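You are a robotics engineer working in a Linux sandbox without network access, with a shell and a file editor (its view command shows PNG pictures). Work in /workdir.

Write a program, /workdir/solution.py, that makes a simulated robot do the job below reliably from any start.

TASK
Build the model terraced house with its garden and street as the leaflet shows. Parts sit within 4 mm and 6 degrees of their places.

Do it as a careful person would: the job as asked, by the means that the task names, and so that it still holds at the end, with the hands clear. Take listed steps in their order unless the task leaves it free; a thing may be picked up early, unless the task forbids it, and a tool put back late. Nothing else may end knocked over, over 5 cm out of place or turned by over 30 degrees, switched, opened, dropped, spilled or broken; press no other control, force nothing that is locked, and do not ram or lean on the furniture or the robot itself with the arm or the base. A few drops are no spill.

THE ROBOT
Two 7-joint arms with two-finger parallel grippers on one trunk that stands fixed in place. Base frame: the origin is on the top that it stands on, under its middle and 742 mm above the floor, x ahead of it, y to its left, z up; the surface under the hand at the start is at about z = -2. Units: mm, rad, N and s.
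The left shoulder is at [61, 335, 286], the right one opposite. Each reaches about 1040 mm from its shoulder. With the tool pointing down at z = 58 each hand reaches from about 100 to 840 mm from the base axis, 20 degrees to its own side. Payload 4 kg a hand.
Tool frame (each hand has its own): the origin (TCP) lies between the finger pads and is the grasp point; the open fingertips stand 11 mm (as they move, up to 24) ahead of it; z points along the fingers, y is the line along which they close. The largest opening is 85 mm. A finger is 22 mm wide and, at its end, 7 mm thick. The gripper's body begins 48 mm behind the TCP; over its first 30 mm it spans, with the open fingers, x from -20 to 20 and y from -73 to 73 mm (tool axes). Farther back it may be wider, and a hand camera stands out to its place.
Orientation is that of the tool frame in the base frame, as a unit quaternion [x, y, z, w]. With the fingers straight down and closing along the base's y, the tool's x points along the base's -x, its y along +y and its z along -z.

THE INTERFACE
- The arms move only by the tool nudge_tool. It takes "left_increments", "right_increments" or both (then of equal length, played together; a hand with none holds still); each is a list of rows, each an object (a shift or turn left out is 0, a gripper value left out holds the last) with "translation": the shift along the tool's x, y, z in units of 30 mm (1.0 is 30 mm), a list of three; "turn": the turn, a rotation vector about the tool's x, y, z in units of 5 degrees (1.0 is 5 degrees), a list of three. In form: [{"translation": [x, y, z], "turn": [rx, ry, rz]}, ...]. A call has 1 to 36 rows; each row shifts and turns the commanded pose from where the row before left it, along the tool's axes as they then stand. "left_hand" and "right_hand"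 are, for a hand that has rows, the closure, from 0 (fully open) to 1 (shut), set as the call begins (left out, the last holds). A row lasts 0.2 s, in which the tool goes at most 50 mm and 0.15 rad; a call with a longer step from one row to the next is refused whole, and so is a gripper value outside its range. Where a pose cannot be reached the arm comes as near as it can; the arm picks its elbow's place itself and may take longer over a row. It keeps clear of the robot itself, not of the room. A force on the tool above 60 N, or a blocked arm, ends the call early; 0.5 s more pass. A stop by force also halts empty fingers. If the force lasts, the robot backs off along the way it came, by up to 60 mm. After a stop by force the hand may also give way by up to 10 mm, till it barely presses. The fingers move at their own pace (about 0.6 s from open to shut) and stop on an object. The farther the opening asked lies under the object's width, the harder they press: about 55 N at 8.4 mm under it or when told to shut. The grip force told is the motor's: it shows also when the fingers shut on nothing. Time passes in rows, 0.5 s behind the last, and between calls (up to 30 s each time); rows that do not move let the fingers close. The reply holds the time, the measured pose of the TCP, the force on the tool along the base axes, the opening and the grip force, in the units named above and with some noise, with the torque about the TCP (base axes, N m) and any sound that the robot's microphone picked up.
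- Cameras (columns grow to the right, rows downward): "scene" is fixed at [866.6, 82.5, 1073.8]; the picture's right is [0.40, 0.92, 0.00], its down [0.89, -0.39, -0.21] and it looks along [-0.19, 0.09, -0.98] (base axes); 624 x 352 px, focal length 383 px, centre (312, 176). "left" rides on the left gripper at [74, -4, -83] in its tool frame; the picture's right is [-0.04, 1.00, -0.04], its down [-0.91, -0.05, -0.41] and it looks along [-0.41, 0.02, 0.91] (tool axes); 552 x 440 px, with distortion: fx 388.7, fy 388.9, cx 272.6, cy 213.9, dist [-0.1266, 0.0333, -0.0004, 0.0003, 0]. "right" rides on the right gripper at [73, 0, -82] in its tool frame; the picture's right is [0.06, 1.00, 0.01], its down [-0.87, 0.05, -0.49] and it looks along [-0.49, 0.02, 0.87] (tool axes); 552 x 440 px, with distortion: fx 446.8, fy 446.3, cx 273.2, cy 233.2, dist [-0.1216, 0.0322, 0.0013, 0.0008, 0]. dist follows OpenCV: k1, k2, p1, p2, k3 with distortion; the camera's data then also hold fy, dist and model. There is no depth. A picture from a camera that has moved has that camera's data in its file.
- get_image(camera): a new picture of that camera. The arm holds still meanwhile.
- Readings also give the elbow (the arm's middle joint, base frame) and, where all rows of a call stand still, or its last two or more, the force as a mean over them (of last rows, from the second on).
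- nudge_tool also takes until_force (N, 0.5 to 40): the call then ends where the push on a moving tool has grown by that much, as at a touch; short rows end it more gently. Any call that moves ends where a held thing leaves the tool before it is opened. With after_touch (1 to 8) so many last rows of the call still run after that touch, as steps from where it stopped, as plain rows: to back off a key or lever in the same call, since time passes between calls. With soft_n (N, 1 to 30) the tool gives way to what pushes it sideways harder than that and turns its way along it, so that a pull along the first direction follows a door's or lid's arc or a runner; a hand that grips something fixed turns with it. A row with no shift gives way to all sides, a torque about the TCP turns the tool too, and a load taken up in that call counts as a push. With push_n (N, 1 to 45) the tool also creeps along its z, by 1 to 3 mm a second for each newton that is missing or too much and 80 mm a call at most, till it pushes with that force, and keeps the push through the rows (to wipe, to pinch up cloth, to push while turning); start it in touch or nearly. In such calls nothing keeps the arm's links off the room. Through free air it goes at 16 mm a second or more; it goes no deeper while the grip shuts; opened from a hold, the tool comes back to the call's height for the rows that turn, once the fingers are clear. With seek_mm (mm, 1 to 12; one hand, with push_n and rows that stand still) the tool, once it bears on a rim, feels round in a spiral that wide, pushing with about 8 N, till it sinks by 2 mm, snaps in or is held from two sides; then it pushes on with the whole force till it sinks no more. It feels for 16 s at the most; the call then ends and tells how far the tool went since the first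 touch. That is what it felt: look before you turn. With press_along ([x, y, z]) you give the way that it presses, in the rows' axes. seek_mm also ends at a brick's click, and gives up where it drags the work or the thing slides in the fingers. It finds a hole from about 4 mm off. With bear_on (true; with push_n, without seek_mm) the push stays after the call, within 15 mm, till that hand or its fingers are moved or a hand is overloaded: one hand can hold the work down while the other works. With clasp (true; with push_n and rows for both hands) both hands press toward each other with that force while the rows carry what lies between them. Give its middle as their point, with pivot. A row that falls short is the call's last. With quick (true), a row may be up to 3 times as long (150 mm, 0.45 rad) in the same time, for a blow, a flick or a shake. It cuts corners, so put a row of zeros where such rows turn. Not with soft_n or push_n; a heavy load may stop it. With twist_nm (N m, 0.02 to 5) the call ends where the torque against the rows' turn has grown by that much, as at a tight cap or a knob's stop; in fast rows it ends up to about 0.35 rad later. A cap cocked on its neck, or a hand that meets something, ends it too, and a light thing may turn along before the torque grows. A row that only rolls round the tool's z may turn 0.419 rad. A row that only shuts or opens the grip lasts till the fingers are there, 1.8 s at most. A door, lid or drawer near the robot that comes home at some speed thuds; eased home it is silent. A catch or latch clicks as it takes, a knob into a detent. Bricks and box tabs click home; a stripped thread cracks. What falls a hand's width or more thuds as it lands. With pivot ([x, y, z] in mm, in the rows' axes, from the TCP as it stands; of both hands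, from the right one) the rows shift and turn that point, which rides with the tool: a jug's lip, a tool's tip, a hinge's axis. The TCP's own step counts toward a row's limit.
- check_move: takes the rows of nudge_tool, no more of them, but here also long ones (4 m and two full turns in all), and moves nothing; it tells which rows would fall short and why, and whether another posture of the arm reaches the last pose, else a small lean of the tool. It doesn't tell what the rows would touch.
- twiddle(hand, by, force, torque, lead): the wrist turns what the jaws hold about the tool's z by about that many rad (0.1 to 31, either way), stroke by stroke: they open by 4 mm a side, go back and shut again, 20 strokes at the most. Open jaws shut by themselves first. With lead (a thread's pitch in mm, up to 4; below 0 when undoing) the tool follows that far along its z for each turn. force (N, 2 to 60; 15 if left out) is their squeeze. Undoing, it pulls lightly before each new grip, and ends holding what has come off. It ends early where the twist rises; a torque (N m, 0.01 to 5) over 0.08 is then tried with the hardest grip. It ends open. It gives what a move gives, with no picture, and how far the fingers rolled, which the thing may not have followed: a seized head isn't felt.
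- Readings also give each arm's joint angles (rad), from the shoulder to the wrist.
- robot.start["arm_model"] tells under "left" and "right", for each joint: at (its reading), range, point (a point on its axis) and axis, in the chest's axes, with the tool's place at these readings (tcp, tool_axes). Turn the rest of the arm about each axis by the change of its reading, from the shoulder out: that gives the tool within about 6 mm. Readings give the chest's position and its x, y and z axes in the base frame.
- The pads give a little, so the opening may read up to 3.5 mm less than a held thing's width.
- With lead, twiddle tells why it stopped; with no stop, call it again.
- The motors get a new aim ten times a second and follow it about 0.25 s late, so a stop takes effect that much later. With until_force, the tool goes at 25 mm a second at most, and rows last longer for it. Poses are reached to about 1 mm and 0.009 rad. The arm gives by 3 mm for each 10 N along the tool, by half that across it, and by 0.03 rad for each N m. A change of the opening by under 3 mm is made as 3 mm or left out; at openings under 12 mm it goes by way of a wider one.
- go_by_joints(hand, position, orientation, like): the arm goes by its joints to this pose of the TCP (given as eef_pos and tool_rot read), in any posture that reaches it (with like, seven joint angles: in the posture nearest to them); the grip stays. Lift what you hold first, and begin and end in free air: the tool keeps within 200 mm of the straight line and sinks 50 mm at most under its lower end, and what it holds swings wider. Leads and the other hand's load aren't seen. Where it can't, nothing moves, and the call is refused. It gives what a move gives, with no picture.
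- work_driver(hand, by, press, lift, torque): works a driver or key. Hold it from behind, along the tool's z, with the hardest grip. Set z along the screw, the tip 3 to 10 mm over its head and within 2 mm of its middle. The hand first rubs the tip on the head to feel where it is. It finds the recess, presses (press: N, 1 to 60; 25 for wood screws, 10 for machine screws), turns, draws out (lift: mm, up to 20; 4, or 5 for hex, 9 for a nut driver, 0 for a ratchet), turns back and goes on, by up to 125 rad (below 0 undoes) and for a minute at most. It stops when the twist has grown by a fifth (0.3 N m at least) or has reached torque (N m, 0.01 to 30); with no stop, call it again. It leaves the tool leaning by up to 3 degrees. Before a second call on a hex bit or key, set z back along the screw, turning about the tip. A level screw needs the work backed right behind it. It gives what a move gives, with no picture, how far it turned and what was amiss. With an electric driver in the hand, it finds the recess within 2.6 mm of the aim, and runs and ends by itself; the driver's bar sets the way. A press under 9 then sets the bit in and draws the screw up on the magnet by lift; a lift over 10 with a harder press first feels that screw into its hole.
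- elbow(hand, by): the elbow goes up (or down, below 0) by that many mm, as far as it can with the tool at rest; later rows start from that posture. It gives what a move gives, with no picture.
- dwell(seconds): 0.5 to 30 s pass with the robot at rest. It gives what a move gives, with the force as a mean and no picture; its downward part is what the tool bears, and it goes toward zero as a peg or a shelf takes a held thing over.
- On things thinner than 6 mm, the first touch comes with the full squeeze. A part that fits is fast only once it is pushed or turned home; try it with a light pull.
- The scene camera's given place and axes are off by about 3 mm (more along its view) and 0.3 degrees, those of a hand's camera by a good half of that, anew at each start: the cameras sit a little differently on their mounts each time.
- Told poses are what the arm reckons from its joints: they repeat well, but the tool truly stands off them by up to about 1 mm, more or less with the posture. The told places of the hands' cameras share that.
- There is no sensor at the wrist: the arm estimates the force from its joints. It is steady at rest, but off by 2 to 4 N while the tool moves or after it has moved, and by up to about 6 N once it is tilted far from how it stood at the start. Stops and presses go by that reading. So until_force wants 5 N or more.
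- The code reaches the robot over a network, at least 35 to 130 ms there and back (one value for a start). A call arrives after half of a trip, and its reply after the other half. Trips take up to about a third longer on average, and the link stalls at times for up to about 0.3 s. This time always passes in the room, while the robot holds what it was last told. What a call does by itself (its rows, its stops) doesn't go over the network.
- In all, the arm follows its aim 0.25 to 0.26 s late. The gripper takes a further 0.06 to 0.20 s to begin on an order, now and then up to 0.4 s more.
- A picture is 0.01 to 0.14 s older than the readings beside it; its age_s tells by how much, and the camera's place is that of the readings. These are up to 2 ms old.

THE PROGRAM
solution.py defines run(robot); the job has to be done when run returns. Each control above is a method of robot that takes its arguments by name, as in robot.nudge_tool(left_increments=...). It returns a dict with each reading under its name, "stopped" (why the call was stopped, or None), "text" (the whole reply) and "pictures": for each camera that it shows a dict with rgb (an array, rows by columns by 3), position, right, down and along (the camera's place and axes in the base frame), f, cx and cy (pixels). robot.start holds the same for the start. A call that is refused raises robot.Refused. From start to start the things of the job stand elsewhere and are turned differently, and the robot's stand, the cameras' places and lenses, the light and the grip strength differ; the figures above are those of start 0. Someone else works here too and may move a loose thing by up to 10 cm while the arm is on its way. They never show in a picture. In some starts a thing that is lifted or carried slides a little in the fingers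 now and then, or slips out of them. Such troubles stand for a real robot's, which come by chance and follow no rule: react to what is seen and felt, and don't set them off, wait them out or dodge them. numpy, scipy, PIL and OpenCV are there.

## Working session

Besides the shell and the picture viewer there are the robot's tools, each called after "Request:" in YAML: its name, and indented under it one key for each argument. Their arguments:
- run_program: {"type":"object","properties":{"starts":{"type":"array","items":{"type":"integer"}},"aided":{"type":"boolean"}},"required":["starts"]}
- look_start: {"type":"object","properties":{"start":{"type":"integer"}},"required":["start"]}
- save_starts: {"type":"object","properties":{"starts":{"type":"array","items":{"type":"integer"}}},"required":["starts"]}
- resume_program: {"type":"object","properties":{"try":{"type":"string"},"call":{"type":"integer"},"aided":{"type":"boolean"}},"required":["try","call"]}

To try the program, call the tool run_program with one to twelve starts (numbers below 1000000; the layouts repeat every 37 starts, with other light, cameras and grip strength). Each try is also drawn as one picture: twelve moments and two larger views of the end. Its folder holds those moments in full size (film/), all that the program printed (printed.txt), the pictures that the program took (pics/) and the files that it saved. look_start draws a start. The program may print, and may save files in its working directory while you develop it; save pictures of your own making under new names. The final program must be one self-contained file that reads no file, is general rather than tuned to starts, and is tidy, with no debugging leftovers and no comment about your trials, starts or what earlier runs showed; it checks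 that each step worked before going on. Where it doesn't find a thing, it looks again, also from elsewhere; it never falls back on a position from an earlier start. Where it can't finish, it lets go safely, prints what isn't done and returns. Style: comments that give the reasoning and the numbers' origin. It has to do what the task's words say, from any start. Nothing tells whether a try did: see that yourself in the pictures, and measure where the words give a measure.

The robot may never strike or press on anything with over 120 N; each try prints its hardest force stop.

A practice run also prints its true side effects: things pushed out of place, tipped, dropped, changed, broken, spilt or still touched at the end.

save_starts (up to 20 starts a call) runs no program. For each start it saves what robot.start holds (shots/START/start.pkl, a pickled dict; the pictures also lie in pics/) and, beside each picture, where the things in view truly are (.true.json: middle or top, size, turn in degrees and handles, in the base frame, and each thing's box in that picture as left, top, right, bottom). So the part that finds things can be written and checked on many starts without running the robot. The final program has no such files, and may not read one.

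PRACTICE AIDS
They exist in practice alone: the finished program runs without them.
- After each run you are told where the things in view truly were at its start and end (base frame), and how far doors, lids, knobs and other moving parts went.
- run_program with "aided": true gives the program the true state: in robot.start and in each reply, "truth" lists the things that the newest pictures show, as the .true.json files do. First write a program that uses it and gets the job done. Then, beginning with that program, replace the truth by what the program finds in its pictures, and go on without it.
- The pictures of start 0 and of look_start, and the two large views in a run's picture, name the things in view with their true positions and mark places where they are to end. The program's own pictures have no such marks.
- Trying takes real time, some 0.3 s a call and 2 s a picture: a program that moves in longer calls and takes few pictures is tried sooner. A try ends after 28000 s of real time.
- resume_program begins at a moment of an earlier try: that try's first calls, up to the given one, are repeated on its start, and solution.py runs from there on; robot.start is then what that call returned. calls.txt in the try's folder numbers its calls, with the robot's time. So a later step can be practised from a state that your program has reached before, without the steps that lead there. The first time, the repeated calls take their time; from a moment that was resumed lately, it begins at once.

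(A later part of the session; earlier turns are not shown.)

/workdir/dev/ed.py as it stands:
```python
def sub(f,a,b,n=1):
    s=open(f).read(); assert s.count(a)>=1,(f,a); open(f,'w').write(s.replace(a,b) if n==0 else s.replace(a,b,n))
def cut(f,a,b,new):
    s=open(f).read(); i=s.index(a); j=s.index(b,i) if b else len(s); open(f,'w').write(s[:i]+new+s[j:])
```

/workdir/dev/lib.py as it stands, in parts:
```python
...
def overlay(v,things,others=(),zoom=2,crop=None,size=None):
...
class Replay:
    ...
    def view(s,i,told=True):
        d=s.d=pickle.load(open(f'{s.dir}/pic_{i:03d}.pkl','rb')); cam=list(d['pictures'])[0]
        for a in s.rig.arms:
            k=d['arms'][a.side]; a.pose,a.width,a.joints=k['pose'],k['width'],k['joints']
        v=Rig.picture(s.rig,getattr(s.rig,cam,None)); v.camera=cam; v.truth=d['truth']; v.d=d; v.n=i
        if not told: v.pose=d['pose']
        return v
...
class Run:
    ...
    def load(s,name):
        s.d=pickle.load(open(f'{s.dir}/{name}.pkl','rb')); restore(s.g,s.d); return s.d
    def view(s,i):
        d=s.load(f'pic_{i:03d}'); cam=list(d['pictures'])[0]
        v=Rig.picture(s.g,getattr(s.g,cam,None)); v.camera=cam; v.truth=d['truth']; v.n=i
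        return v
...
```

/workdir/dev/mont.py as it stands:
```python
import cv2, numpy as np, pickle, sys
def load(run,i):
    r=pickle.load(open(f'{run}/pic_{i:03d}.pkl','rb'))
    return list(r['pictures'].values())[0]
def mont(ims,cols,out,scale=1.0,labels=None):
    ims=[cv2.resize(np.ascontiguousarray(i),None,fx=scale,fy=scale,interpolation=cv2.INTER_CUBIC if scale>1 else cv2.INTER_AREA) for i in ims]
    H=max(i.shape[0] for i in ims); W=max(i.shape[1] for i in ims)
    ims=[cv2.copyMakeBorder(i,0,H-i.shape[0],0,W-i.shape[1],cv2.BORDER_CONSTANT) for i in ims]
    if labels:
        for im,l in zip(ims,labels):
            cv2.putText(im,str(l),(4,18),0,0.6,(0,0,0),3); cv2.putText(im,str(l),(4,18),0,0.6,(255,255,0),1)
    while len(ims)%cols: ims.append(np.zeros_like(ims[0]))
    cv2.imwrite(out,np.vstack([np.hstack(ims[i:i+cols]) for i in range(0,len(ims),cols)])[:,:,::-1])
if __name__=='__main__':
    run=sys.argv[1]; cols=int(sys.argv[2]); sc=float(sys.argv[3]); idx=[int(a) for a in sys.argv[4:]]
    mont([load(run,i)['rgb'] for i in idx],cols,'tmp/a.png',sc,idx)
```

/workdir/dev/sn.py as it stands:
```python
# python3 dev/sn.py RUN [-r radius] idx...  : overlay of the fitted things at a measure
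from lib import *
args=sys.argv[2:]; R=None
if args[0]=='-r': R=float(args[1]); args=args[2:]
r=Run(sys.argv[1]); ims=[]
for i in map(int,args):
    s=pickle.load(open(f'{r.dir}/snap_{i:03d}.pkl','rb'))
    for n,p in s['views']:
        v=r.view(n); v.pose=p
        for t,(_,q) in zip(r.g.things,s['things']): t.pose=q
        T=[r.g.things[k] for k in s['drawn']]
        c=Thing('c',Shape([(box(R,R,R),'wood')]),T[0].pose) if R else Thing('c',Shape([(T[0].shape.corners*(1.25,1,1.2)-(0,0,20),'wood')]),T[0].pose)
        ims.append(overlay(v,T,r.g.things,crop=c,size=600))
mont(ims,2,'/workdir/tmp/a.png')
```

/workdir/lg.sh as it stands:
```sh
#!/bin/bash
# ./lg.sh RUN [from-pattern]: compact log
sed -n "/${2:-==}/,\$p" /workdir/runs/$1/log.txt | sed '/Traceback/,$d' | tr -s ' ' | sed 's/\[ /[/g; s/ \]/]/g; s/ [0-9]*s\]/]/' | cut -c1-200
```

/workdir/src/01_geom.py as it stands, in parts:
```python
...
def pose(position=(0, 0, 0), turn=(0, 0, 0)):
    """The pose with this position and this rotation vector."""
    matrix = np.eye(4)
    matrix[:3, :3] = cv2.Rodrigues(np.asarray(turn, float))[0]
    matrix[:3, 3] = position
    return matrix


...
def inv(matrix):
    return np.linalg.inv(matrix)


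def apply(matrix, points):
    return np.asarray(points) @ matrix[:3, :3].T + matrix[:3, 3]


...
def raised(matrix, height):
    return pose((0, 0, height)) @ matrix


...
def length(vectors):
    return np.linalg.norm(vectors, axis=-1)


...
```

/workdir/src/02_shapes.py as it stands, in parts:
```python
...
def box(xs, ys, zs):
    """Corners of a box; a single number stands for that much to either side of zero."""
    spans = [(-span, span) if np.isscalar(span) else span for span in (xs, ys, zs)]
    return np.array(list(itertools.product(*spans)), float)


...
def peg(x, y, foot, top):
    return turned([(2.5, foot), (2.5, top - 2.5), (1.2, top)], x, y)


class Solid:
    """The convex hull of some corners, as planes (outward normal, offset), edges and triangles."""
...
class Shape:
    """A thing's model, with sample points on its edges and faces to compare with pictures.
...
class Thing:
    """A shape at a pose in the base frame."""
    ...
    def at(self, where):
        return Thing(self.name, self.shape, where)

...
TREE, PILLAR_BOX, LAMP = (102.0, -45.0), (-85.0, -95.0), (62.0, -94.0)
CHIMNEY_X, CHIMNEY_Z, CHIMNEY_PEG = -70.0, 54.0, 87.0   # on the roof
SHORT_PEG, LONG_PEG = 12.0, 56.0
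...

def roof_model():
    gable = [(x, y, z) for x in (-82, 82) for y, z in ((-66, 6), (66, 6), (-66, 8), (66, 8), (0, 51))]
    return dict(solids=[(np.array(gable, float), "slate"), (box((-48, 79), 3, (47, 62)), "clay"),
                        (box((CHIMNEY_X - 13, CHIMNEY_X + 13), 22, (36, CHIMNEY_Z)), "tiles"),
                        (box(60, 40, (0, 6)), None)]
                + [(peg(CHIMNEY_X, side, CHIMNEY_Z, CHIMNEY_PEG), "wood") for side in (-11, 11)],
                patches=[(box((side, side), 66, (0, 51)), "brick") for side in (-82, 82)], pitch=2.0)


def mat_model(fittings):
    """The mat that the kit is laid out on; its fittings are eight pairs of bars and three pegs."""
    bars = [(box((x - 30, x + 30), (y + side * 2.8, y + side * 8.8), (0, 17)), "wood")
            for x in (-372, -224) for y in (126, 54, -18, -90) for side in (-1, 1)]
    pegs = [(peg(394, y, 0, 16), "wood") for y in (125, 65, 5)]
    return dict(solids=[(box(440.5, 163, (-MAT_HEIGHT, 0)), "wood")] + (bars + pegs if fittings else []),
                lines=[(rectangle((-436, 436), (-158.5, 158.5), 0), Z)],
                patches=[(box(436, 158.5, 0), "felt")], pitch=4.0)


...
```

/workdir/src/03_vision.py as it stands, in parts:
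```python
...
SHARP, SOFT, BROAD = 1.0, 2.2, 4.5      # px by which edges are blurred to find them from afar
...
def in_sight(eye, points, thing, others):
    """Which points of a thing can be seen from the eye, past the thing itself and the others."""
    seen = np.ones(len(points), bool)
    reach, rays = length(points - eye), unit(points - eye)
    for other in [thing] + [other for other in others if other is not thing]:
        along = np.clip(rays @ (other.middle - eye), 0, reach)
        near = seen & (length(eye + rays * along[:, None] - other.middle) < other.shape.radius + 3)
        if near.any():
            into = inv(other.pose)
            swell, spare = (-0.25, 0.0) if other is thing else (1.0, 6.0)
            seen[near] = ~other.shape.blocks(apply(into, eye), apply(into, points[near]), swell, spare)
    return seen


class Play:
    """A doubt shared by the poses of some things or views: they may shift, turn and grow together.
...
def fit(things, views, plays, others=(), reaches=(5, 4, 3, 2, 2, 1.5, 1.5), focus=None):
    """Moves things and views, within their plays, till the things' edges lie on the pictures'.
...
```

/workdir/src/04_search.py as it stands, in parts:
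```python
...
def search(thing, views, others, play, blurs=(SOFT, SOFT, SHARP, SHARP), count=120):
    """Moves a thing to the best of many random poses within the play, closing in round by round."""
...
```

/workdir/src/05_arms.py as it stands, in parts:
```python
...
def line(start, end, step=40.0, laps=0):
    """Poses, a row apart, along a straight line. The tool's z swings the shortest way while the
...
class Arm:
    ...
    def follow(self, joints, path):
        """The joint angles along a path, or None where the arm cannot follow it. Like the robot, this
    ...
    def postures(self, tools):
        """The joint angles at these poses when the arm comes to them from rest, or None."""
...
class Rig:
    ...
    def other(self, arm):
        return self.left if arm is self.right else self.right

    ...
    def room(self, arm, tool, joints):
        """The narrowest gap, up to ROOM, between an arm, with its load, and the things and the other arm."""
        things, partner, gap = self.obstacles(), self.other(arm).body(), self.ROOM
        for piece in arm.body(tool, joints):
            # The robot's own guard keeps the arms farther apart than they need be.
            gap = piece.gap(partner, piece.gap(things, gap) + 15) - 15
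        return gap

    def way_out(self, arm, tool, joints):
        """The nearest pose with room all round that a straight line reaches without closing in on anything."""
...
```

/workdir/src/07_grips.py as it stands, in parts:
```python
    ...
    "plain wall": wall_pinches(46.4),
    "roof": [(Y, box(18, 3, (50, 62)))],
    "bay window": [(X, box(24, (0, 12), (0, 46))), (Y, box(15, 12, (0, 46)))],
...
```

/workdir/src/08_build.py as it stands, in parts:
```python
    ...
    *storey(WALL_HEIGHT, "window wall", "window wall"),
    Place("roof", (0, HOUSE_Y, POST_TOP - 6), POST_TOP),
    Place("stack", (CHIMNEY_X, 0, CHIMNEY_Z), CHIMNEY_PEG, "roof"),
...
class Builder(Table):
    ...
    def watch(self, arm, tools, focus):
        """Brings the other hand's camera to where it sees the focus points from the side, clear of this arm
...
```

Request:
run_program:
  starts: [37,38,40]
  aided: true

```text
start 37: the program ran to its end; ended at 217 s after 147 calls; force stops 0; side effects: model side1 is still touched; picture: runs/014_start37/film.png
truly, at the start (base frame, mm): model house plot middle [550.0, 170.0, 77.0], turned 92.0 degrees; yard wall middle [582.0, -46.0, 38.0], turned -83.0 degrees; front door wall middle [542.0, -31.0, 38.0], turned 104.0 degrees; two window wall middle [455.0, -53.0, 38.0], turned -88.0 degrees; two window wall middle [670.0, -47.0, 38.0], turned 92.0 degrees; plain brick wall middle [602.0, -196.0, 38.0], turned -88.0 degrees; plain brick wall middle [674.0, -194.0, 38.0], turned 91.0 degrees; plain brick wall middle [459.0, -208.0, 38.0], turned -90.0 degrees; plain brick wall middle [509.0, -196.0, 38.0], turned -93.0 degrees; bay window middle [652.0, 384.0, 29.0], turned -177.0 degrees; bay roof middle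 [600.0, 341.0, 12.0], turned -134.0 degrees; slate roof middle [443.0, 411.0, 49.0], turned 76.0 degrees; chimney stack middle [651.0, 515.0, 18.0], turned -149.0 degrees; chimney pot middle [635.0, -127.0, 16.0], turned 169.0 degrees; chimney pot middle [720.0, 243.0, 16.0], turned -144.0 degrees; tiled path middle [706.0, 531.0, 11.0], turned 171.0 degrees
truly, at the end (base frame, mm): model house plot middle [550.0, 170.0, 77.0], turned 92.0 degrees; yard wall middle [582.0, -46.0, 38.0], turned -83.0 degrees; front door wall middle [542.0, -31.0, 38.0], turned 104.0 degrees; two window wall middle [455.0, -53.0, 38.0], turned -88.0 degrees; two window wall middle [670.0, -47.0, 38.0], turned 92.0 degrees; plain brick wall middle [509.0, 99.0, 197.0], turned 2.0 degrees; plain brick wall middle [674.0, -194.0, 38.0], turned 91.0 degrees; plain brick wall middle [459.0, -208.0, 38.0], turned -90.0 degrees; plain brick wall middle [508.0, 239.0, 50.0], turned 2.0 degrees; bay window middle [652.0, 384.0, 29.0], turned -177.0 degrees; bay roof middle [600.0, 341.0, 12.0], turned -134.0 degrees; slate roof middle [443.0, 411.0, 49.0], turned 76.0 degrees; chimney stack middle [651.0, 515.0, 18.0], turned -149.0 degrees; tiled path middle [706.0, 531.0, 11.0], turned 171.0 degrees; garden railing middle [678.0, 326.0, 22.0], turned 147.0 degrees; garden railing middle [702.0, 466.0, 22.0], turned 129.0 degrees
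f the {part.name}")
<run_path>.Mishap: the other hand cannot get a view of the plain wall

real 276 cpu 64 sim 216 pics 31

start 38: the program ran to its end; ended at 1179 s after 1096 calls; force stops 0; side effects: model stack is still touched; picture: runs/014_start38/film.png
truly, at the start (base frame, mm): model house plot middle [507.0, 91.0, 66.0], turned 99.0 degrees; yard wall middle [521.0, -133.0, 30.0], turned -104.0 degrees; front door wall middle [471.0, -132.0, 30.0], turned 85.0 degrees; two window wall middle [385.0, -143.0, 30.0], turned -92.0 degrees; two window wall middle [592.0, -130.0, 30.0], turned 73.0 degrees; plain brick wall middle [507.0, -277.0, 30.0], turned -110.0 degrees; plain brick wall middle [578.0, -284.0, 30.0], turned 90.0 degrees; plain brick wall middle [404.0, -274.0, 30.0], turned -97.0 degrees; plain brick wall middle [485.0, -256.0, 30.0], turned -106.0 degrees; bay window middle [632.0, 256.0, 21.0], turned -75.0 degrees; bay roof middle [582.0, 316.0, 4.0], turned 75.0 degrees; slate roof middle [393.0, 324.0, 39.0], turned -148.0 degrees; chimney stack middle [516.0, 361.0, 11.0], turned -59.0 degrees; chimney pot middle [507.0, -54.0, 8.0], turned 32.0 degrees; chimney pot middle [662.0, 33.0, 8.0], turned -74.0 degrees; tiled path middle [649.0, 525.0, -3.0], turned -179.0 degrees
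truly, at the end (base frame, mm): model house plot middle [507.0, 92.0, 66.0], turned 100.0 degrees; yard wall middle [424.0, 78.0, 41.0], turned 100.0 degrees; front door wall middle [516.0, 94.0, 41.0], turned 100.0 degrees; two window wall middle [516.0, 94.0, 102.0], turned 99.0 degrees; two window wall middle [424.0, 78.0, 102.0], turned -80.0 degrees; plain brick wall middle [481.0, 21.0, 102.0], turned 10.0 degrees; plain brick wall middle [481.0, 21.0, 41.0], turned 10.0 degrees; bay window middle [526.0, 121.0, 32.0], turned 100.0 degrees; bay roof middle [527.0, 121.0, 59.0], turned 99.0 degrees; slate roof middle [470.0, 86.0, 168.0], turned 100.0 degrees; chimney stack middle [482.0, 20.0, 228.0], turned -80.0 degrees; chimney pot middle [507.0, -54.0, 8.0], turned 32.0 degrees; chimney pot middle [662.0, 33.0, 8.0], turned -74.0 degrees; tiled path middle [546.0, 66.0, 15.0], turned -81.0 degrees; garden railing middle [679.0, 241.0, 14.0], turned -70.0 degrees; garden railing middle [639.0, 339.0, 14.0], turned 69.0 degrees
ise Mishap(f"the {part.name} does not go in")
<run_path>.Mishap: the stack does not go in

real 1676 cpu 87 sim 1179 pics 208

start 40: the program ran to its end; ended at 1266 s after 1163 calls; force stops 0; side effects: model stack is still touched; picture: runs/014_start40/film.png
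truly, at the start (base frame, mm): model house plot middle [565.0, 85.0, 71.0], turned 89.0 degrees; yard wall middle [451.0, -131.0, 34.0], turned -87.0 degrees; front door wall middle [589.0, -126.0, 34.0], turned 92.0 degrees; two window wall middle [671.0, -132.0, 34.0], turned -90.0 degrees; two window wall middle [532.0, -133.0, 34.0], turned -90.0 degrees; plain brick wall middle [586.0, -263.0, 34.0], turned -104.0 degrees; plain brick wall middle [672.0, -274.0, 34.0], turned -90.0 degrees; plain brick wall middle [437.0, -268.0, 34.0], turned -82.0 degrees; plain brick wall middle [520.0, -287.0, 34.0], turned -78.0 degrees; bay window middle [711.0, 147.0, 24.0], turned -68.0 degrees; bay roof middle [696.0, 309.0, 8.0], turned -119.0 degrees; slate roof middle [499.0, 316.0, 44.0], turned 132.0 degrees; chimney stack middle [607.0, 400.0, 14.0], turned -121.0 degrees; chimney pot middle [561.0, -78.0, 11.0], turned 70.0 degrees; chimney pot middle [617.0, 247.0, 11.0], turned -109.0 degrees; tiled path middle [609.0, 480.0, 7.0], turned -15.0 degrees
truly, at the end (base frame, mm): model house plot middle [566.0, 85.0, 71.0], turned 90.0 degrees; yard wall middle [480.0, 86.0, 45.0], turned 90.0 degrees; front door wall middle [576.0, 86.0, 45.0], turned 90.0 degrees; two window wall middle [480.0, 86.0, 108.0], turned -90.0 degrees; plain brick wall middle [528.0, 18.0, 108.0], turned 0.0 degrees; plain brick wall middle [527.0, 18.0, 45.0], turned 0.0 degrees; bay roof middle [592.0, 111.0, 63.0], turned 90.0 degrees; slate roof middle [529.0, 84.0, 175.0], turned 90.0 degrees; chimney stack middle [529.0, 16.0, 237.0], turned -90.0 degrees; chimney pot middle [561.0, -78.0, 11.0], turned 70.0 degrees; tiled path middle [601.0, 52.0, 19.0], turned -91.0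 degrees; garden railing middle [696.0, 397.0, 17.0], turned 93.0 degrees; garden railing middle [635.0, 302.0, 17.0], turned 134.0 degrees; street lamp middle [498.0, 449.0, 41.0], turned 176.0 degrees; pillar box middle [406.0, 468.0, 13.0], turned -121.0 degrees; garden tree middle [406.0, 389.0, 28.0], turned -8.0 degrees
ise Mishap(f"the {part.name} does not go in")
<run_path>.Mishap: the stack does not go in

real 1808 cpu 96 sim 1266 pics 218
```

```bash
cd /workdir && ./lg.sh 014_start38 | grep -E '==|lower|short|portrait|ground|MISHAP|restage' | sed 's/\[[-0-9. ]*\] *//; s/ \[.*\] \[/ [/' | tr '\n' ';' | sed 's/==/\n==/g' | cut -c1-330; echo; ./lg.sh 014_start40 | grep -E '==|lower|short|portrait|ground|MISHAP|restage' | sed 's/\[[-0-9. ]*\] *//; s/ \[.*\] \[/ [/' | tr '\n' ';' | sed 's/==/\n==/g' | cut -c1-330; echo; ./lg.sh 014_start38 '== roof' | head -32
```

```text
== plain wall 0;lower 126.8 left 0.9 [0. -0.1];short 0.88 4.5 0.34 31;
== plain wall 0;lower 126.3 left 1.3 [0.4 0.1];short 1.25 3.5 0.39 43;
== door wall 0;lower 127.4 left 0.8 [0.6 -0.9];short 0.81 0.5 0.43 51;
== yard wall 0;lower 127.1 left 2.0 [0.2 -0.1];lower 2.0 left 1.9 [0.1 -0.1];short 1.93 5.0 0.39 59;
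== path 0;lower 14.4 left 0.6 [-0.3 -0.4];short 0.55 2.0 0.38 67;
== bay window 0;lower 55.4 left 0.6 [-0.2 0.5];short 0.59 0.5 0.53 79;
== bay roof 0;ground 0.8;lower 12.6 left 0.8 [0. 0.1];short 0.78 1.0 0.72 89;
== plain wall 0;lower 65.4 left 1.3 [0. 0.2];short 1.35 -1.0 0.33 99;
== plain wall 0;lower 65.6 left 1.2 [0.6 0.4];short 1.17 0.5 0.41 107;
== window wall 0;lower 66.6 left 1.0 [0.4 0.3];short 1.04 5.0 0.51 115;
== window wall 0;lower 65.9 left 1.9 [0.1 0.];short 1.86 0.5 0.39 125;
== roof 0;portrait roof 129;lower 8.7 left 2.0 [1.1 -0.1];short 2.01 3.0 0.24 134;
== stack 0;lower 34.0 left 28.2 [-0.2 0.];short 28.23 27.5 0.49 144;lower 33.6 left 28.1 [0. -0.3];short 28.12 28.5 0.57 150;lower 35.0 left 27.8 [0.8 -0.2];short 27.78 28.0 0.59 154;lower 34.0 left 27.7 [0.1 0.1];short 27.67 27.0 0.47 158;lower 34.1 left 27.0 [0.1 -0.4];lower 27.0 left 27.0 [0. -0.1];short 26.96 26.5 0.48 166;l


== plain wall 0;lower 129.6 left 1.3 [0. 0.9];short 1.27 0.5 0.51 27;
== plain wall 0;lower 129.5 left 0.4 [-0.1 0.1];short 0.39 1.5 0.37 35;
== door wall 0;lower 129.0 left 1.4 [0.4 -0.1];short 1.45 1.0 0.44 45;
== yard wall 0;lower 130.1 left 2.1 [0.6 1.];lower 2.1 left 2.1 [0.1 0.1];short 2.05 2.5 0.41 53;
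== path 0;MISHAP the path is not where it was;
== path 1;lower 14.0 left 0.4 [-0.1 0.4];short 0.38 1.0 0.23 69;
== bay window 0;lower 57.9 left 0.6 [-0.1 -0.3];short 0.64 0.5 0.41 79;
== bay roof 0;ground -0.04;lower 11.9 left 0.1 [0.2 0.];short 0.06 0.0 0.51 87;
== plain wall 0;lower 66.9 left 2.1 [0.2 0.2];lower 2.1 left 2.2 [0.1 -0.1];short 2.23 0.0 0.47 99;
== plain wall 0;lower 68.0 left 0.7 [0.2 -0.1];short 0.72 1.0 0.38 107;
== window wall 0;lower 67.3 left 1.9 [0.4 -0.1];short 1.85 -1.0 0.28 115;
== window wall 0;lower 68.2 left 61.2 [0.2 0.2];short 61.25 62.5 0.63 127;lower 67.6 left 1.4 [0. 0.2];short 1.44 1.0 0.34 131;
== roof 0;portrait roof 135;lower 8.8 left -3.3 [0. 0.7];short -3.32 5.0 0.23 144;
== stack 0;lower 34.7 left 29.9 [0.5 -0.2];short 29.9 30.0 0.58 152;lower 34.1 left 29.8 [0.2 -0.4];short 29.83 30.0 0.62 156;lower 34.6 left 29.6 [-0.1 -0.2];short 29.64 30.0 0.55 160;lower 34.4 left 29.4 [0.1 0.];short 29.45 29.0 0.57 164;lower 34.7 left 29.0 [0.1 -0.2];short 29.05 29.0 0.59 170;lower 34.4 left 28.9 [0.6 0.4];

[678] == roof 0
[682] review roof 0.99 0.94 [0.15 -0.13 0.22] 127
[682] plan left [391.68 324.19 40.74] w 6 tip [0.31 0. 48.99] cost 0.13 0.01 z [-0.01 0.09 -1.]
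[687] hover 128 0.95 [-0.42 0.03 0.] [-0. -0. -0.06]
[690] shut 5.6 5.6 [0.09 -0.3 0.81]
[704] portrait roof 129
[711] watch 5.11 [-271.38 0. 169.57]
[714] measure 130 part [-1.28 0.05 -0.51] [0. 0.52 0.] host [-1.61 0.02 0.63] 0.07 side [-2.85 -0.75 0.58] m [0.46 0.37 0.28 0.33]
[722] measure 132 part [-1.33 0.03 -0.21] [0. 0.32 -0.] host [-0.07 -0.26 0.4] -0.03 side [-2.9 -0.96 0.78] m [0.45 0.36 0.28 0.35]
[722] off [-0.01 0.43 0.08] 0.52
[731] lower 8.7 left 2.0 [0.6 0.9 0.5] [1.1 -0.1]
[733] short 2.01 3.0 0.24 134
[735] == stack 0
[739] review stack 1.0 1.1 [-0.21 -0.93 -0.31] 136
[739] plan left [516.04 361.48 10.23] w 38 tip [0. 0. 2.54] cost 0.0 0.0 z [0. -0. -1.]
[744] hover 137 1.04 [-0.43 -1.77 0.] [0. 0. -0.16]
[747] shut 37.6 37.5 [-0.41 0.89 -0.59]
[752] watch 2.8 [-286.59 76.79 119.87]
[755] measure 138 part [0.17 -0.38 -0.06] [0. -0.88 0.] host [0.33 -0.3 0.02] -0.0 side [-4.53 -2.89 2.65] m [0.71 0.03 0.39 0.48]
[764] measure 140 part [0.38 -0.33 -0.49] [-0. -0.78 -0.] host [-0.57 -0.33 0.31] 0.01 side [-5.7 -3.35 2.53] m [0.68 0.11 0.38 0.48]
[764] off [0.8 0.33 -0.87] 0.92
[774] measure 142 part [0.37 0.05 -0.4] [0. -0.71 0.] host [0.12 -0.23 0.16] -0.15 side [-1.09 -4.35 0.64] m [0.69 0.11 0.37 0.46]
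[774] off [-0.54 -0.02 -1.05] 0.59
[783] lower 34.0 left 28.2 [0. 1.6 1.5] [-0.2 0.]
[785] short 28.23 27.5 0.49 144
[795] measure 146 part [0.38 0.13 -0.31] [0. -0.82 0.] host [-0.08 -0.05 0.03] 0.17 side [-1.17 -4.78 0.52] m [0.69 0.1 0.37 0.46]
[795] off [-0.53 0.63 -0.08] 0.89
[805] measure 148 part [0.44 0.05 -0.43] [0. -0.59 -0.] host [0.19 -0.04 0.06] 0.01 side [-1.72 -4.55 1.06] m [0.67 0.1 0.38 0.45]
[805] off [-0.16 0.04 0.64] 0.26
[814] lower 33.6 left 28.1 [-0.2 -0.1 0.7] [0. -0.3]
[816] short 28.12 28.5 0.57 150
[827] measure 152 part [0.56 0.07 -0.65] [0. -0.65 0.] host [-0.25 0.02 0.12] -0.06 side [-0.92 -4.87 0.46] m [0.7 0.11 0.38 0.45]
```

```bash
cd /workdir && python3 dev/sn.py 014_start38 -r 70 132 148 && cp tmp/a.png tmp/b.png && cat > dev/pv.py <<'EOF'
# python3 dev/pv.py RUN:idx ... : picture with the load (or all things with +) overlaid, beside the raw one
from lib import *
ims=[]
for a in sys.argv[1:]:
    run,i=a.split(':'); r=Run(run); v=r.view(int(i)); arm=[a for a in r.g.arms if a.load][0]; p=arm.load; p.pose=arm.pose@arm.hold
    search(p,[v],[],Play([],pose(p.middle),2,0),(BROAD,SOFT,SOFT,SHARP))
    ims+=[overlay(v,[p.at(raised(p.pose,999))],crop=p,size=600),overlay(v,[p],crop=p,size=600)]
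mont(ims,2,'/workdir/tmp/a.png')
EOF
python3 dev/pv.py 014_start38:129 014_start40:135
```

```text
(no output)
```

View /workdir/tmp/b.png

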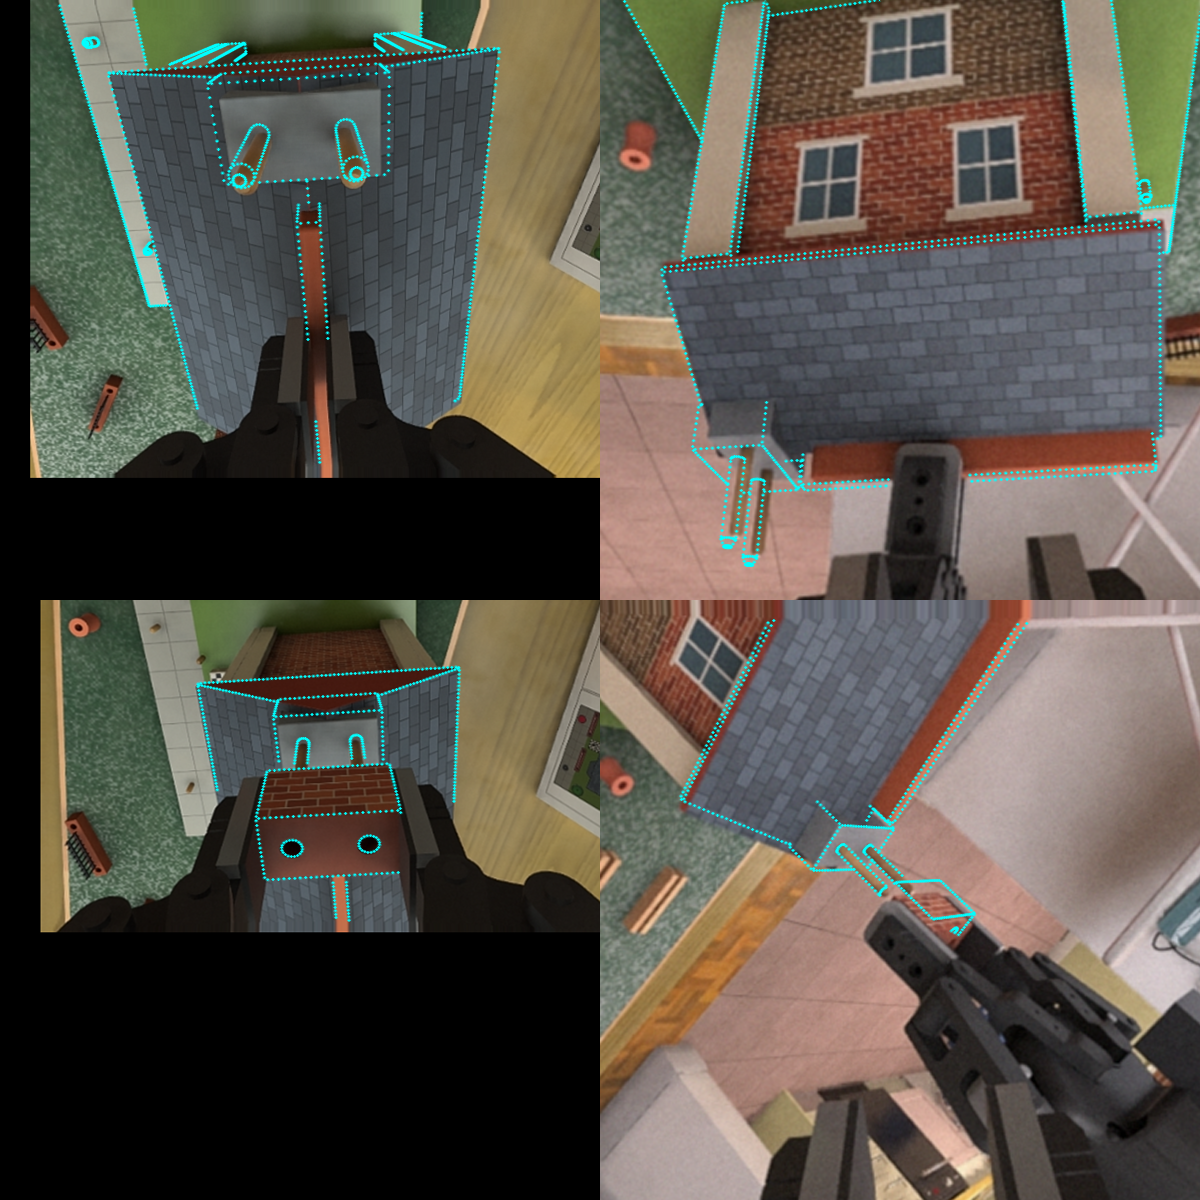

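View /workdir/tmp/a.png

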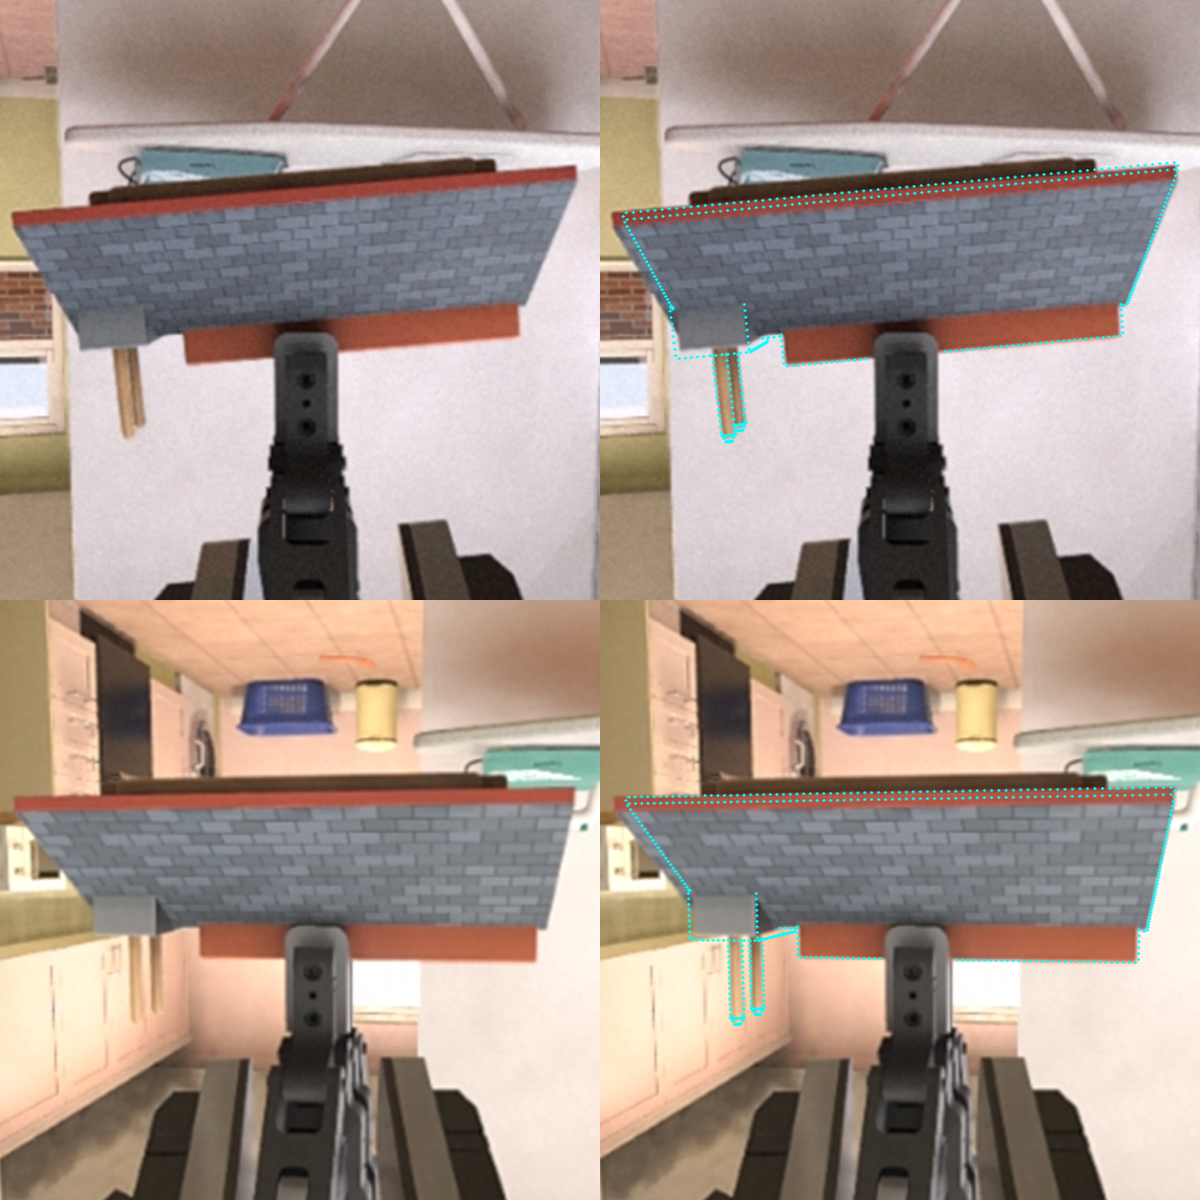

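```bash
cd /workdir && cat dev/m2.py | head -50; ./lg.sh 014_start40 '== roof' | grep -E 'review|hover|measure|short' | head -12 | cut -c1-150
```

```text
from lib import *
def pieces(name,T,groups,s):
    M=MODELS[name]; out=[]
    for g in groups:
        sol=[M['solids'][i] for i in g]; c=np.vstack([a for a,_ in sol]); c=(c.min(0)+c.max(0))/2
        th=Thing(str(g),Shape([(a-c,col) for a,col in sol],[(np.array(l)-c,n) for l,n in M.get('lines',[])] if g==[0] else [],scale=s),T@pose(c*s)); th.c=c; out.append(th)
    return out
if __name__=='__main__':
  for st,T in ((0,pose((575.4,171,6),(0,0,91.7*DEG))),(7,pose((512.5,43,-2),(0,0,89.25*DEG)))):
    V=[oldview(f'007_start{st}',i,st) for i in range(1,14)]; s=SC[st]
    th=truth_things(V.pop().truth,s)
    mat=Thing('mat',model('mat',s),T)
    for v in V: fit(th,[v],[Play([v],v.pose,2,0.2)],reaches=(5,3,2))
    fit([mat],V,[Play([mat],mat.pose,(3,3,0),(0,0,1))],th)
    P=pieces('mat',mat.pose,[[0]]+[[i] for i in range(1,20)],s)
    fit(P+th,V,[Play([v],v.pose,1,0.15) for v in V]+[Play(P[:1],P[0].pose,(1,1,0),(0,0,1),0.01)]+[Play([p],p.pose,2,0,0.03) for p in P[1:]],reaches=(4,3,3,2,2,1.5,1.5))
    B=P[0].pose.copy(); B[:3,:3]/=length(B[:3,0])
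    for p in P: print(p.name,p.c,apply(inv(B),p.pose[:3,3])/s,round(length(p.pose[:3,0]),3))
  mont([overlay(V[i],P,th,zoom=1.5) for i in (2,3)],2,'/workdir/tmp/a.png')
[718] review roof 0.92 0.81 [-0.11 0.74 -0.36] 133
[723] hover 134 0.78 [-0.29 -0.11 0.] [0. 0. -0.06]
[746] measure 136 part [-0.67 -0.03 2.47] [-0. -0.15 0.] host [-0.05 1.06 0.17] -0.0 side [0.34 1.35 0.12] m [0.44 0.42 0.11 0.39]
[755] measure 138 part [-0.69 -0.01 2.45] [0. -0.07 0.] host [-0.19 0.19 0.06] -0.08 side [0.09 1.53 0.36] m [0.45 0.36 0.15 0.42]
[765] measure 140 part [1.56 0.02 -6.97] [0. -0.2 0.] host [-0.49 -1.16 -0.13] 0.04 side [-0.22 0.19 -0.21] m [0.53 0.24 0.17 0.42]
[774] measure 142 part [1.57 0.02 -7.32] [-0. -0.18 0.] host [0.22 0.1 0.39] -0.04 side [-0.17 0.46 0.51] m [0.52 0.26 0.13 0.43]
[786] short -3.32 5.0 0.23 144
[792] review stack 1.0 1.12 [0.3 -0.53 -0.07] 146
[797] hover 147 1.02 [-1.57 -1. 0.] [0. 0. -0.23]
[808] measure 148 part [1.64 -0.25 -1.88] [-0. -0.24 0.] host [0.11 -1.72 0.24] 0.06 side [-3.99 -4.21 2.74] m [0.73 0.23 0.33 0.42]
[817] measure 150 part [1.76 -0.06 -1.92] [-0. -0.31 0.] host [-0.05 0.08 0.06] -0.05 side [-4.2 -3.88 2.53] m [0.71 0.21 0.35 0.41]
[828] short 29.9 30.0 0.58 152
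```

```bash
cd /workdir && cat > dev/dims.py <<'EOF'
from lib import *
from scipy.spatial import cKDTree
class Dims:
    """parametric model; plays() gives Play-like objects for fit()"""
    def __init__(s,make,P): s.make,s.P,s.things=make,dict(P),[]; s.keys=list(P)
    def add(s,name,where,scale):
        t=Thing(name,None,where); t.scale=scale; s.things.append(t); s.rebuild([t]); return t
    def rebuild(s,things=None):
        M=s.make(**s.P); D=[s.make(**{**s.P,k:s.P[k]+0.01}) for k in s.keys]; pts=[];der=[]
        for i,(c,col) in enumerate(M['solids']):
            if not col: continue
            d=np.stack([(m['solids'][i][0]-c)/0.01 for m in D],1)
            for a,b,*_ in Solid(c,col).edges:
                ia,ib=length(c-a).argmin(),length(c-b).argmin(); n=max(2,int(length(a-b)*4)); t=((np.arange(n)+.5)/n)[:,None]
                pts.append(a+(b-a)*t); der.append(d[ia]*(1-t[...,None])+d[ib]*t[...,None])
        s.tree,s.der=cKDTree(np.vstack(pts)),np.vstack(der); cache={}
        for t in things or s.things:
            if t.scale not in cache: cache[t.scale]=Shape(scale=t.scale,**M)
            t.shape=cache[t.scale]
    def plays(s,sd=1.0):
        out=[]
        for k in range(0,len(s.keys),7):
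            class P:
                ks=s.keys[k:k+7]; k0=k; taken=np.zeros(7)
                def rates(p,m,points,grad):
                    R=np.zeros((len(points),7))
                    if m in s.things:
                        d=s.der[s.tree.query(apply(inv(m.pose),points)/m.scale)[1]][:,p.k0:p.k0+7]
                        R[:,:d.shape[1]]=(d*(grad@m.pose[:3,:3])[:,None]).sum(2)*m.scale*sd
                    return R
                def take(p,step):
                    p.taken=p.taken+step
                    for key,x in zip(p.ks,step): s.P[key]+=x*sd
                    if p.k0+7>=len(s.keys): s.rebuild()
            out.append(P())
        return out
    def show(s): print({k:round(float(v),1) for k,v in s.P.items()})
EOF
cat > dev/m3.py <<'EOF'
from dims import *
def roof(L,W,eave,apex,r0,r1,rt,cx,ch,cy,cz,px,py,pt,plx,pl0):
    gable=[(x,y,z) for x in (-L,L) for y,z in ((-W,6),(W,6),(-W,eave),(W,eave),(0,apex))]
    return dict(solids=[(np.array(gable,float),"slate"),(box((r0,r1),3,(40,rt)),"clay"),(box((cx-ch,cx+ch),cy,(41,cz)),"tiles"),(box(plx,40,(pl0,6)),'black'),(box(60,46,(pl0,6)),'black')]
        +[(peg(px,s*py,cz,pt),"wood") for s in (-1,1)],patches=[(box((s*L,s*L),W,(0,55)),"brick") for s in (-1,1)],pitch=2.0)
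D=Dims(roof,dict(L=84,W=66,eave=9.5,apex=51,r0=-46,r1=80,rt=62,cx=-68,ch=12,cy=21,cz=52,px=-68,py=11,pt=86,plx=66,pl0=0))
groups=[]
for run,idx in (('014_start38',[127,128,129,130,131,132,133,138,139,148]),('014_start40',[133,134,135,136,137,138,139,148,149,156])):
    r=Run(run)
    for i in idx:
        v=r.view(i); t=[t for t in r.g.things if t.name=='roof'][0]
        for a in r.g.arms:
            if a.load: a.load.pose=a.pose@a.hold
        th=D.add('roof',t.pose@pose((-2,0,0)),r.g.scale); v.hands+=[a.load for a in r.g.arms if a.load and a.load is not t]
        m=search(th,[v],[],Play([],pose(th.middle),2,0.3),(BROAD,SOFT,SOFT,SHARP,SHARP),200)
        far=pose((0,0,0)); k=len(groups); far=pose((3000*k,7000*k,0))@inv(v.pose)   # keep the groups apart
        th.pose=far@th.pose; v.hands=[h.at(far@h.pose) for h in v.hands]; v.pose=far@v.pose
        groups.append((v,th)); print(i,round(m,2),end='; ')
V=[g[0] for g in groups]; T=D.things
for v,t in groups:
    o=v.outline; v.outline=lambda th,others,o=o,t=t: o(th,[]) if th is t else (np.zeros((0,3)),)*2
for rep in range(2):
    fit(T,V,D.plays(1.5)+[Play([t],t.pose@pose(t.shape.middle),1.0,0.3) for t in T],reaches=(4,3,2,2,1.5) if rep==0 else (2,1.5,1.5)); D.show()
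mont([overlay(V[k],[T[k]],crop=T[k],size=600) for k in (2,5,6,12)],2,'/workdir/tmp/a.png')
EOF
python3 dev/m3.py
```

```text
127 0.59; 128 0.55; 129 0.4; 130 0.52; 131 0.49; 132 0.43; 133 0.43; 138 0.52; 139 0.49; 148 0.49; 133 0.53; 134 0.49; 135 0.41; 136 0.5; 137 0.51; 138 0.52; 139 0.47; 148 0.42; 149 0.46; 156 0.43; {'L': 83.7, 'W': 66.5, 'eave': 10.1, 'apex': 50.1, 'r0': -45.0, 'r1': 80.2, 'rt': 61.4, 'cx': -67.5, 'ch': 11.9, 'cy': 21.0, 'cz': 51.7, 'px': -67.5, 'py': 11.1, 'pt': 86.9, 'plx': 66.1, 'pl0': -1.0}
{'L': 83.8, 'W': 66.7, 'eave': 10.1, 'apex': 50.1, 'r0': -45.0, 'r1': 80.4, 'rt': 61.3, 'cx': -67.6, 'ch': 12.0, 'cy': 21.1, 'cz': 51.7, 'px': -67.6, 'py': 11.1, 'pt': 86.9, 'plx': 66.2, 'pl0': -1.1}
```

View /workdir/tmp/a.png

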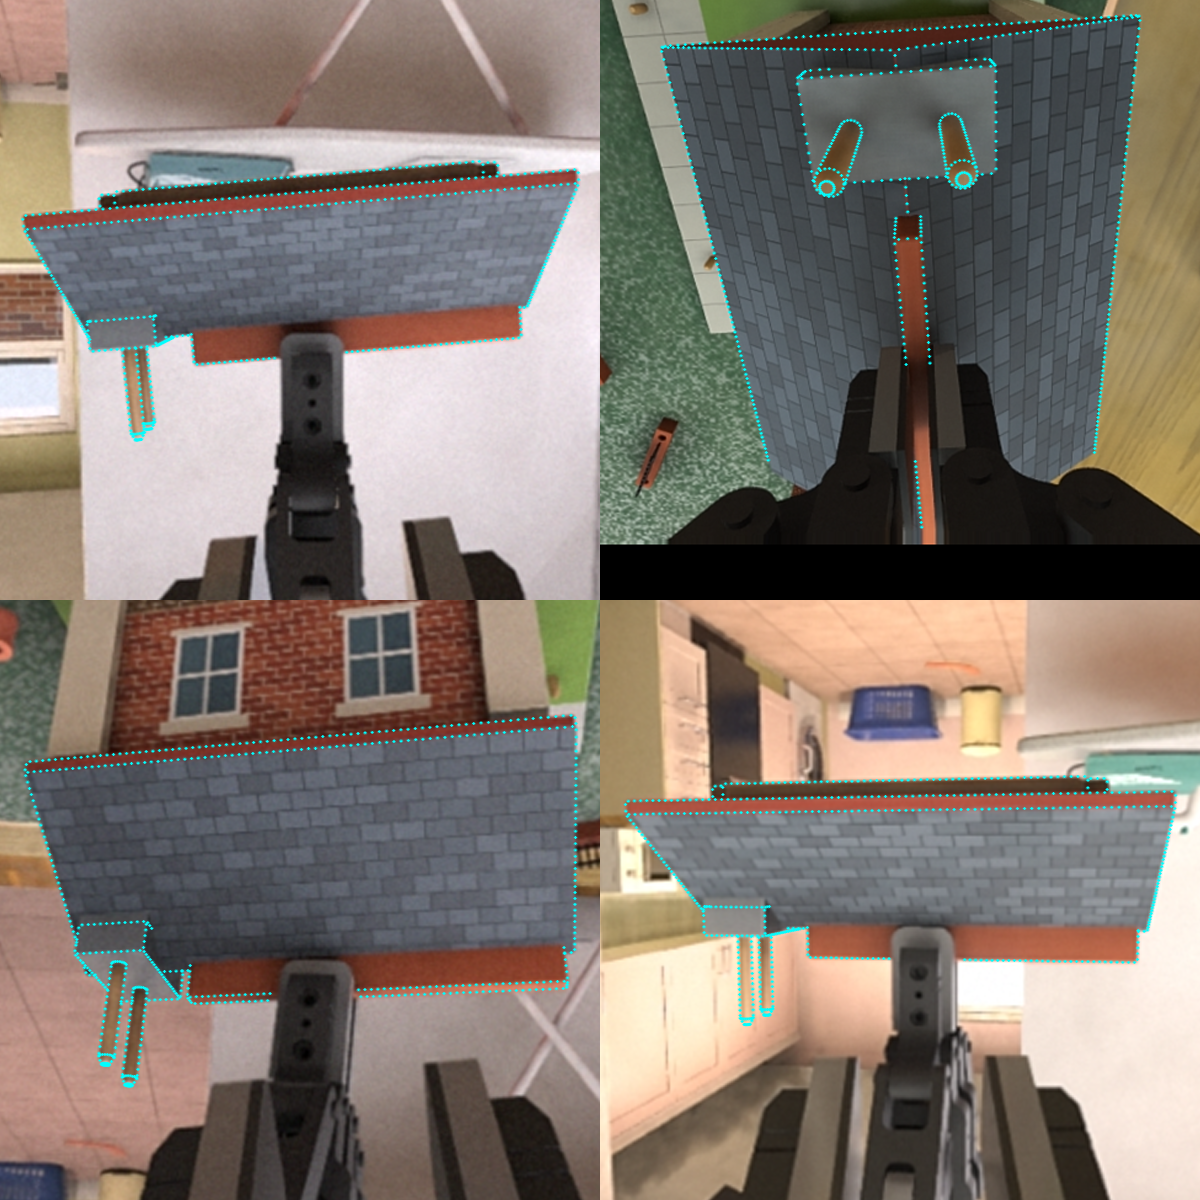

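```bash
cd /workdir && python3 - <<'EOF'
import sys; sys.path.insert(0,'/workdir/dev')
from ed import *
f='src/02_shapes.py'
sub(f,"-70.0, 54.0, 87.0   # on the roof","-68.0, 53.0, 88.0   # on the roof\nPLUG = 7.0                                              # under the roof; it goes between the walls")
cut(f,"def roof_model():","def mat_model",'''def roof_model():
    gable = [(x, y, z) for x in (-84, 84) for y, z in ((-67, PLUG), (67, PLUG), (-67, 11), (67, 11), (0, 51.2))]
    return dict(solids=[(np.array(gable, float), "slate"), (box((-45, 80.5), 3, (47, 62.5)), "clay"),
                        (box((CHIMNEY_X - 12, CHIMNEY_X + 12), 21, (36, CHIMNEY_Z)), "tiles"),
                        (box(66, 40, (0, PLUG)), None), (box(60, 46, (0, PLUG)), None)]
                + [(peg(CHIMNEY_X, side, CHIMNEY_Z, CHIMNEY_PEG), "wood") for side in (-11, 11)],
                patches=[(box((side, side), 67, (0, 52)), "brick") for side in (-84, 84)]
                + [(box(84, 67, (0, 11)), "brick")], pitch=2.0)


''')
sub('src/08_build.py',"POST_TOP - 6)","POST_TOP - PLUG)")
sub('src/07_grips.py',"box(18, 3, (50, 62))","box(18, 3, (49.5, 62.5))")
sub('src/03_vision.py',"if other is thing else (1.0, 6.0)","if other is thing else (0.0, 1.5) if other.name == \"hand\" else (1.0, 6.0)")
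EOF
cat > /tmp/t.py <<'EOF'
import sys; sys.path.insert(0,'/workdir/dev')
from lib import *
r=Run('014_start37'); d=r.load(glob.glob(r.dir+'/watch_*')[0].split('/')[-1][:-4]); g=r.g; arm=getattr(g,d['arm']); w=g.other(arm)
print(arm.side,arm.pose,arm.joints,w.pose[:3,3],w.joints, g.room(w,w.pose,w.joints))
def travel(a,post):
    arr=a.postures([post]); print(post[:3,3],post[:3,2],arr[0],g.room(a,post,arr[0]), g.way_out(a,a.pose,a.joints) is not None, [bool(a.follow(a.joints,line(a.pose,post,laps=l))) for l in (0,1,-1)]); travel.n+=1
    if travel.n>6: raise SystemExit
travel.n=0
g.travel=travel; g.watch(arm,d['tools'],d['focus'])
EOF
python3 /tmp/t.py; ./lg.sh 014_start37 | grep -E 'plan|watch'
```

```text
right [[  1.     0.03   0.   509.9 ]
 [  0.03  -1.    -0.    99.7 ]
 [ -0.     0.    -1.   234.  ]
 [  0.     0.     0.     1.  ]] [ 0.64  0.85 -0.34  0.82  0.26  1.5  -0.86] [500.9 238.7 132.8] [-0.03  0.52 -0.35  1.83  0.28  0.75 -0.5 ] 9.644091432722895
[423.15 259.78 266.79] [ 0.28 -0.61 -0.74] [-0.33  0.15  0.1   2.14 -0.9   1.07 -1.15] 14.0 False [True, False, False]
[467.61 277.36 266.79] [ 0.12 -0.67 -0.74] [-0.32  0.36  0.1   1.84 -0.79  1.28 -1.06] 14.0 False [True, False, False]
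[400.22 253.94 254.19] [ 0.28 -0.77 -0.58] [-0.39  0.29  0.22  2.24 -1.05  1.25 -1.68] 14.0 False [True, True, False]
[401.02 215.02 296.82] [ 0.34 -0.42 -0.84] [-0.09 -0.1  -0.02  2.15 -0.64  0.85 -1.94] 14.0 False [True, True, False]
[443.95 277.66 254.19] [ 0.07 -0.81 -0.58] [-0.33  0.48  0.24  1.9  -0.91  1.47 -1.7 ] 14.0 False [True, True, False]
[434.65 239.86 296.82] [ 0.21 -0.49 -0.84] [-0.14  0.09  0.08  1.97 -0.66  1.06 -1.59] 14.0 False [True, False, False]
[492.33 289.26 254.19] [-0.15 -0.8  -0.58] [-0.27  0.68  0.23  1.51 -0.83  1.69 -1.72] 14.0 False [True, False, False]
[91] plan left [509.35 -195.24 39.88] w 4 tip [1.15 0. 45.4] cost 0.18 0.01 z [0.09 0. -1.]
[104] watch 2.22 [-148.35 -256.95 119.87]
[136] plan right [602.99 -195.39 39.88] w 4 tip [0. 0. 44.45] cost 0.0 0.01 z [0. 0. -1.]
```

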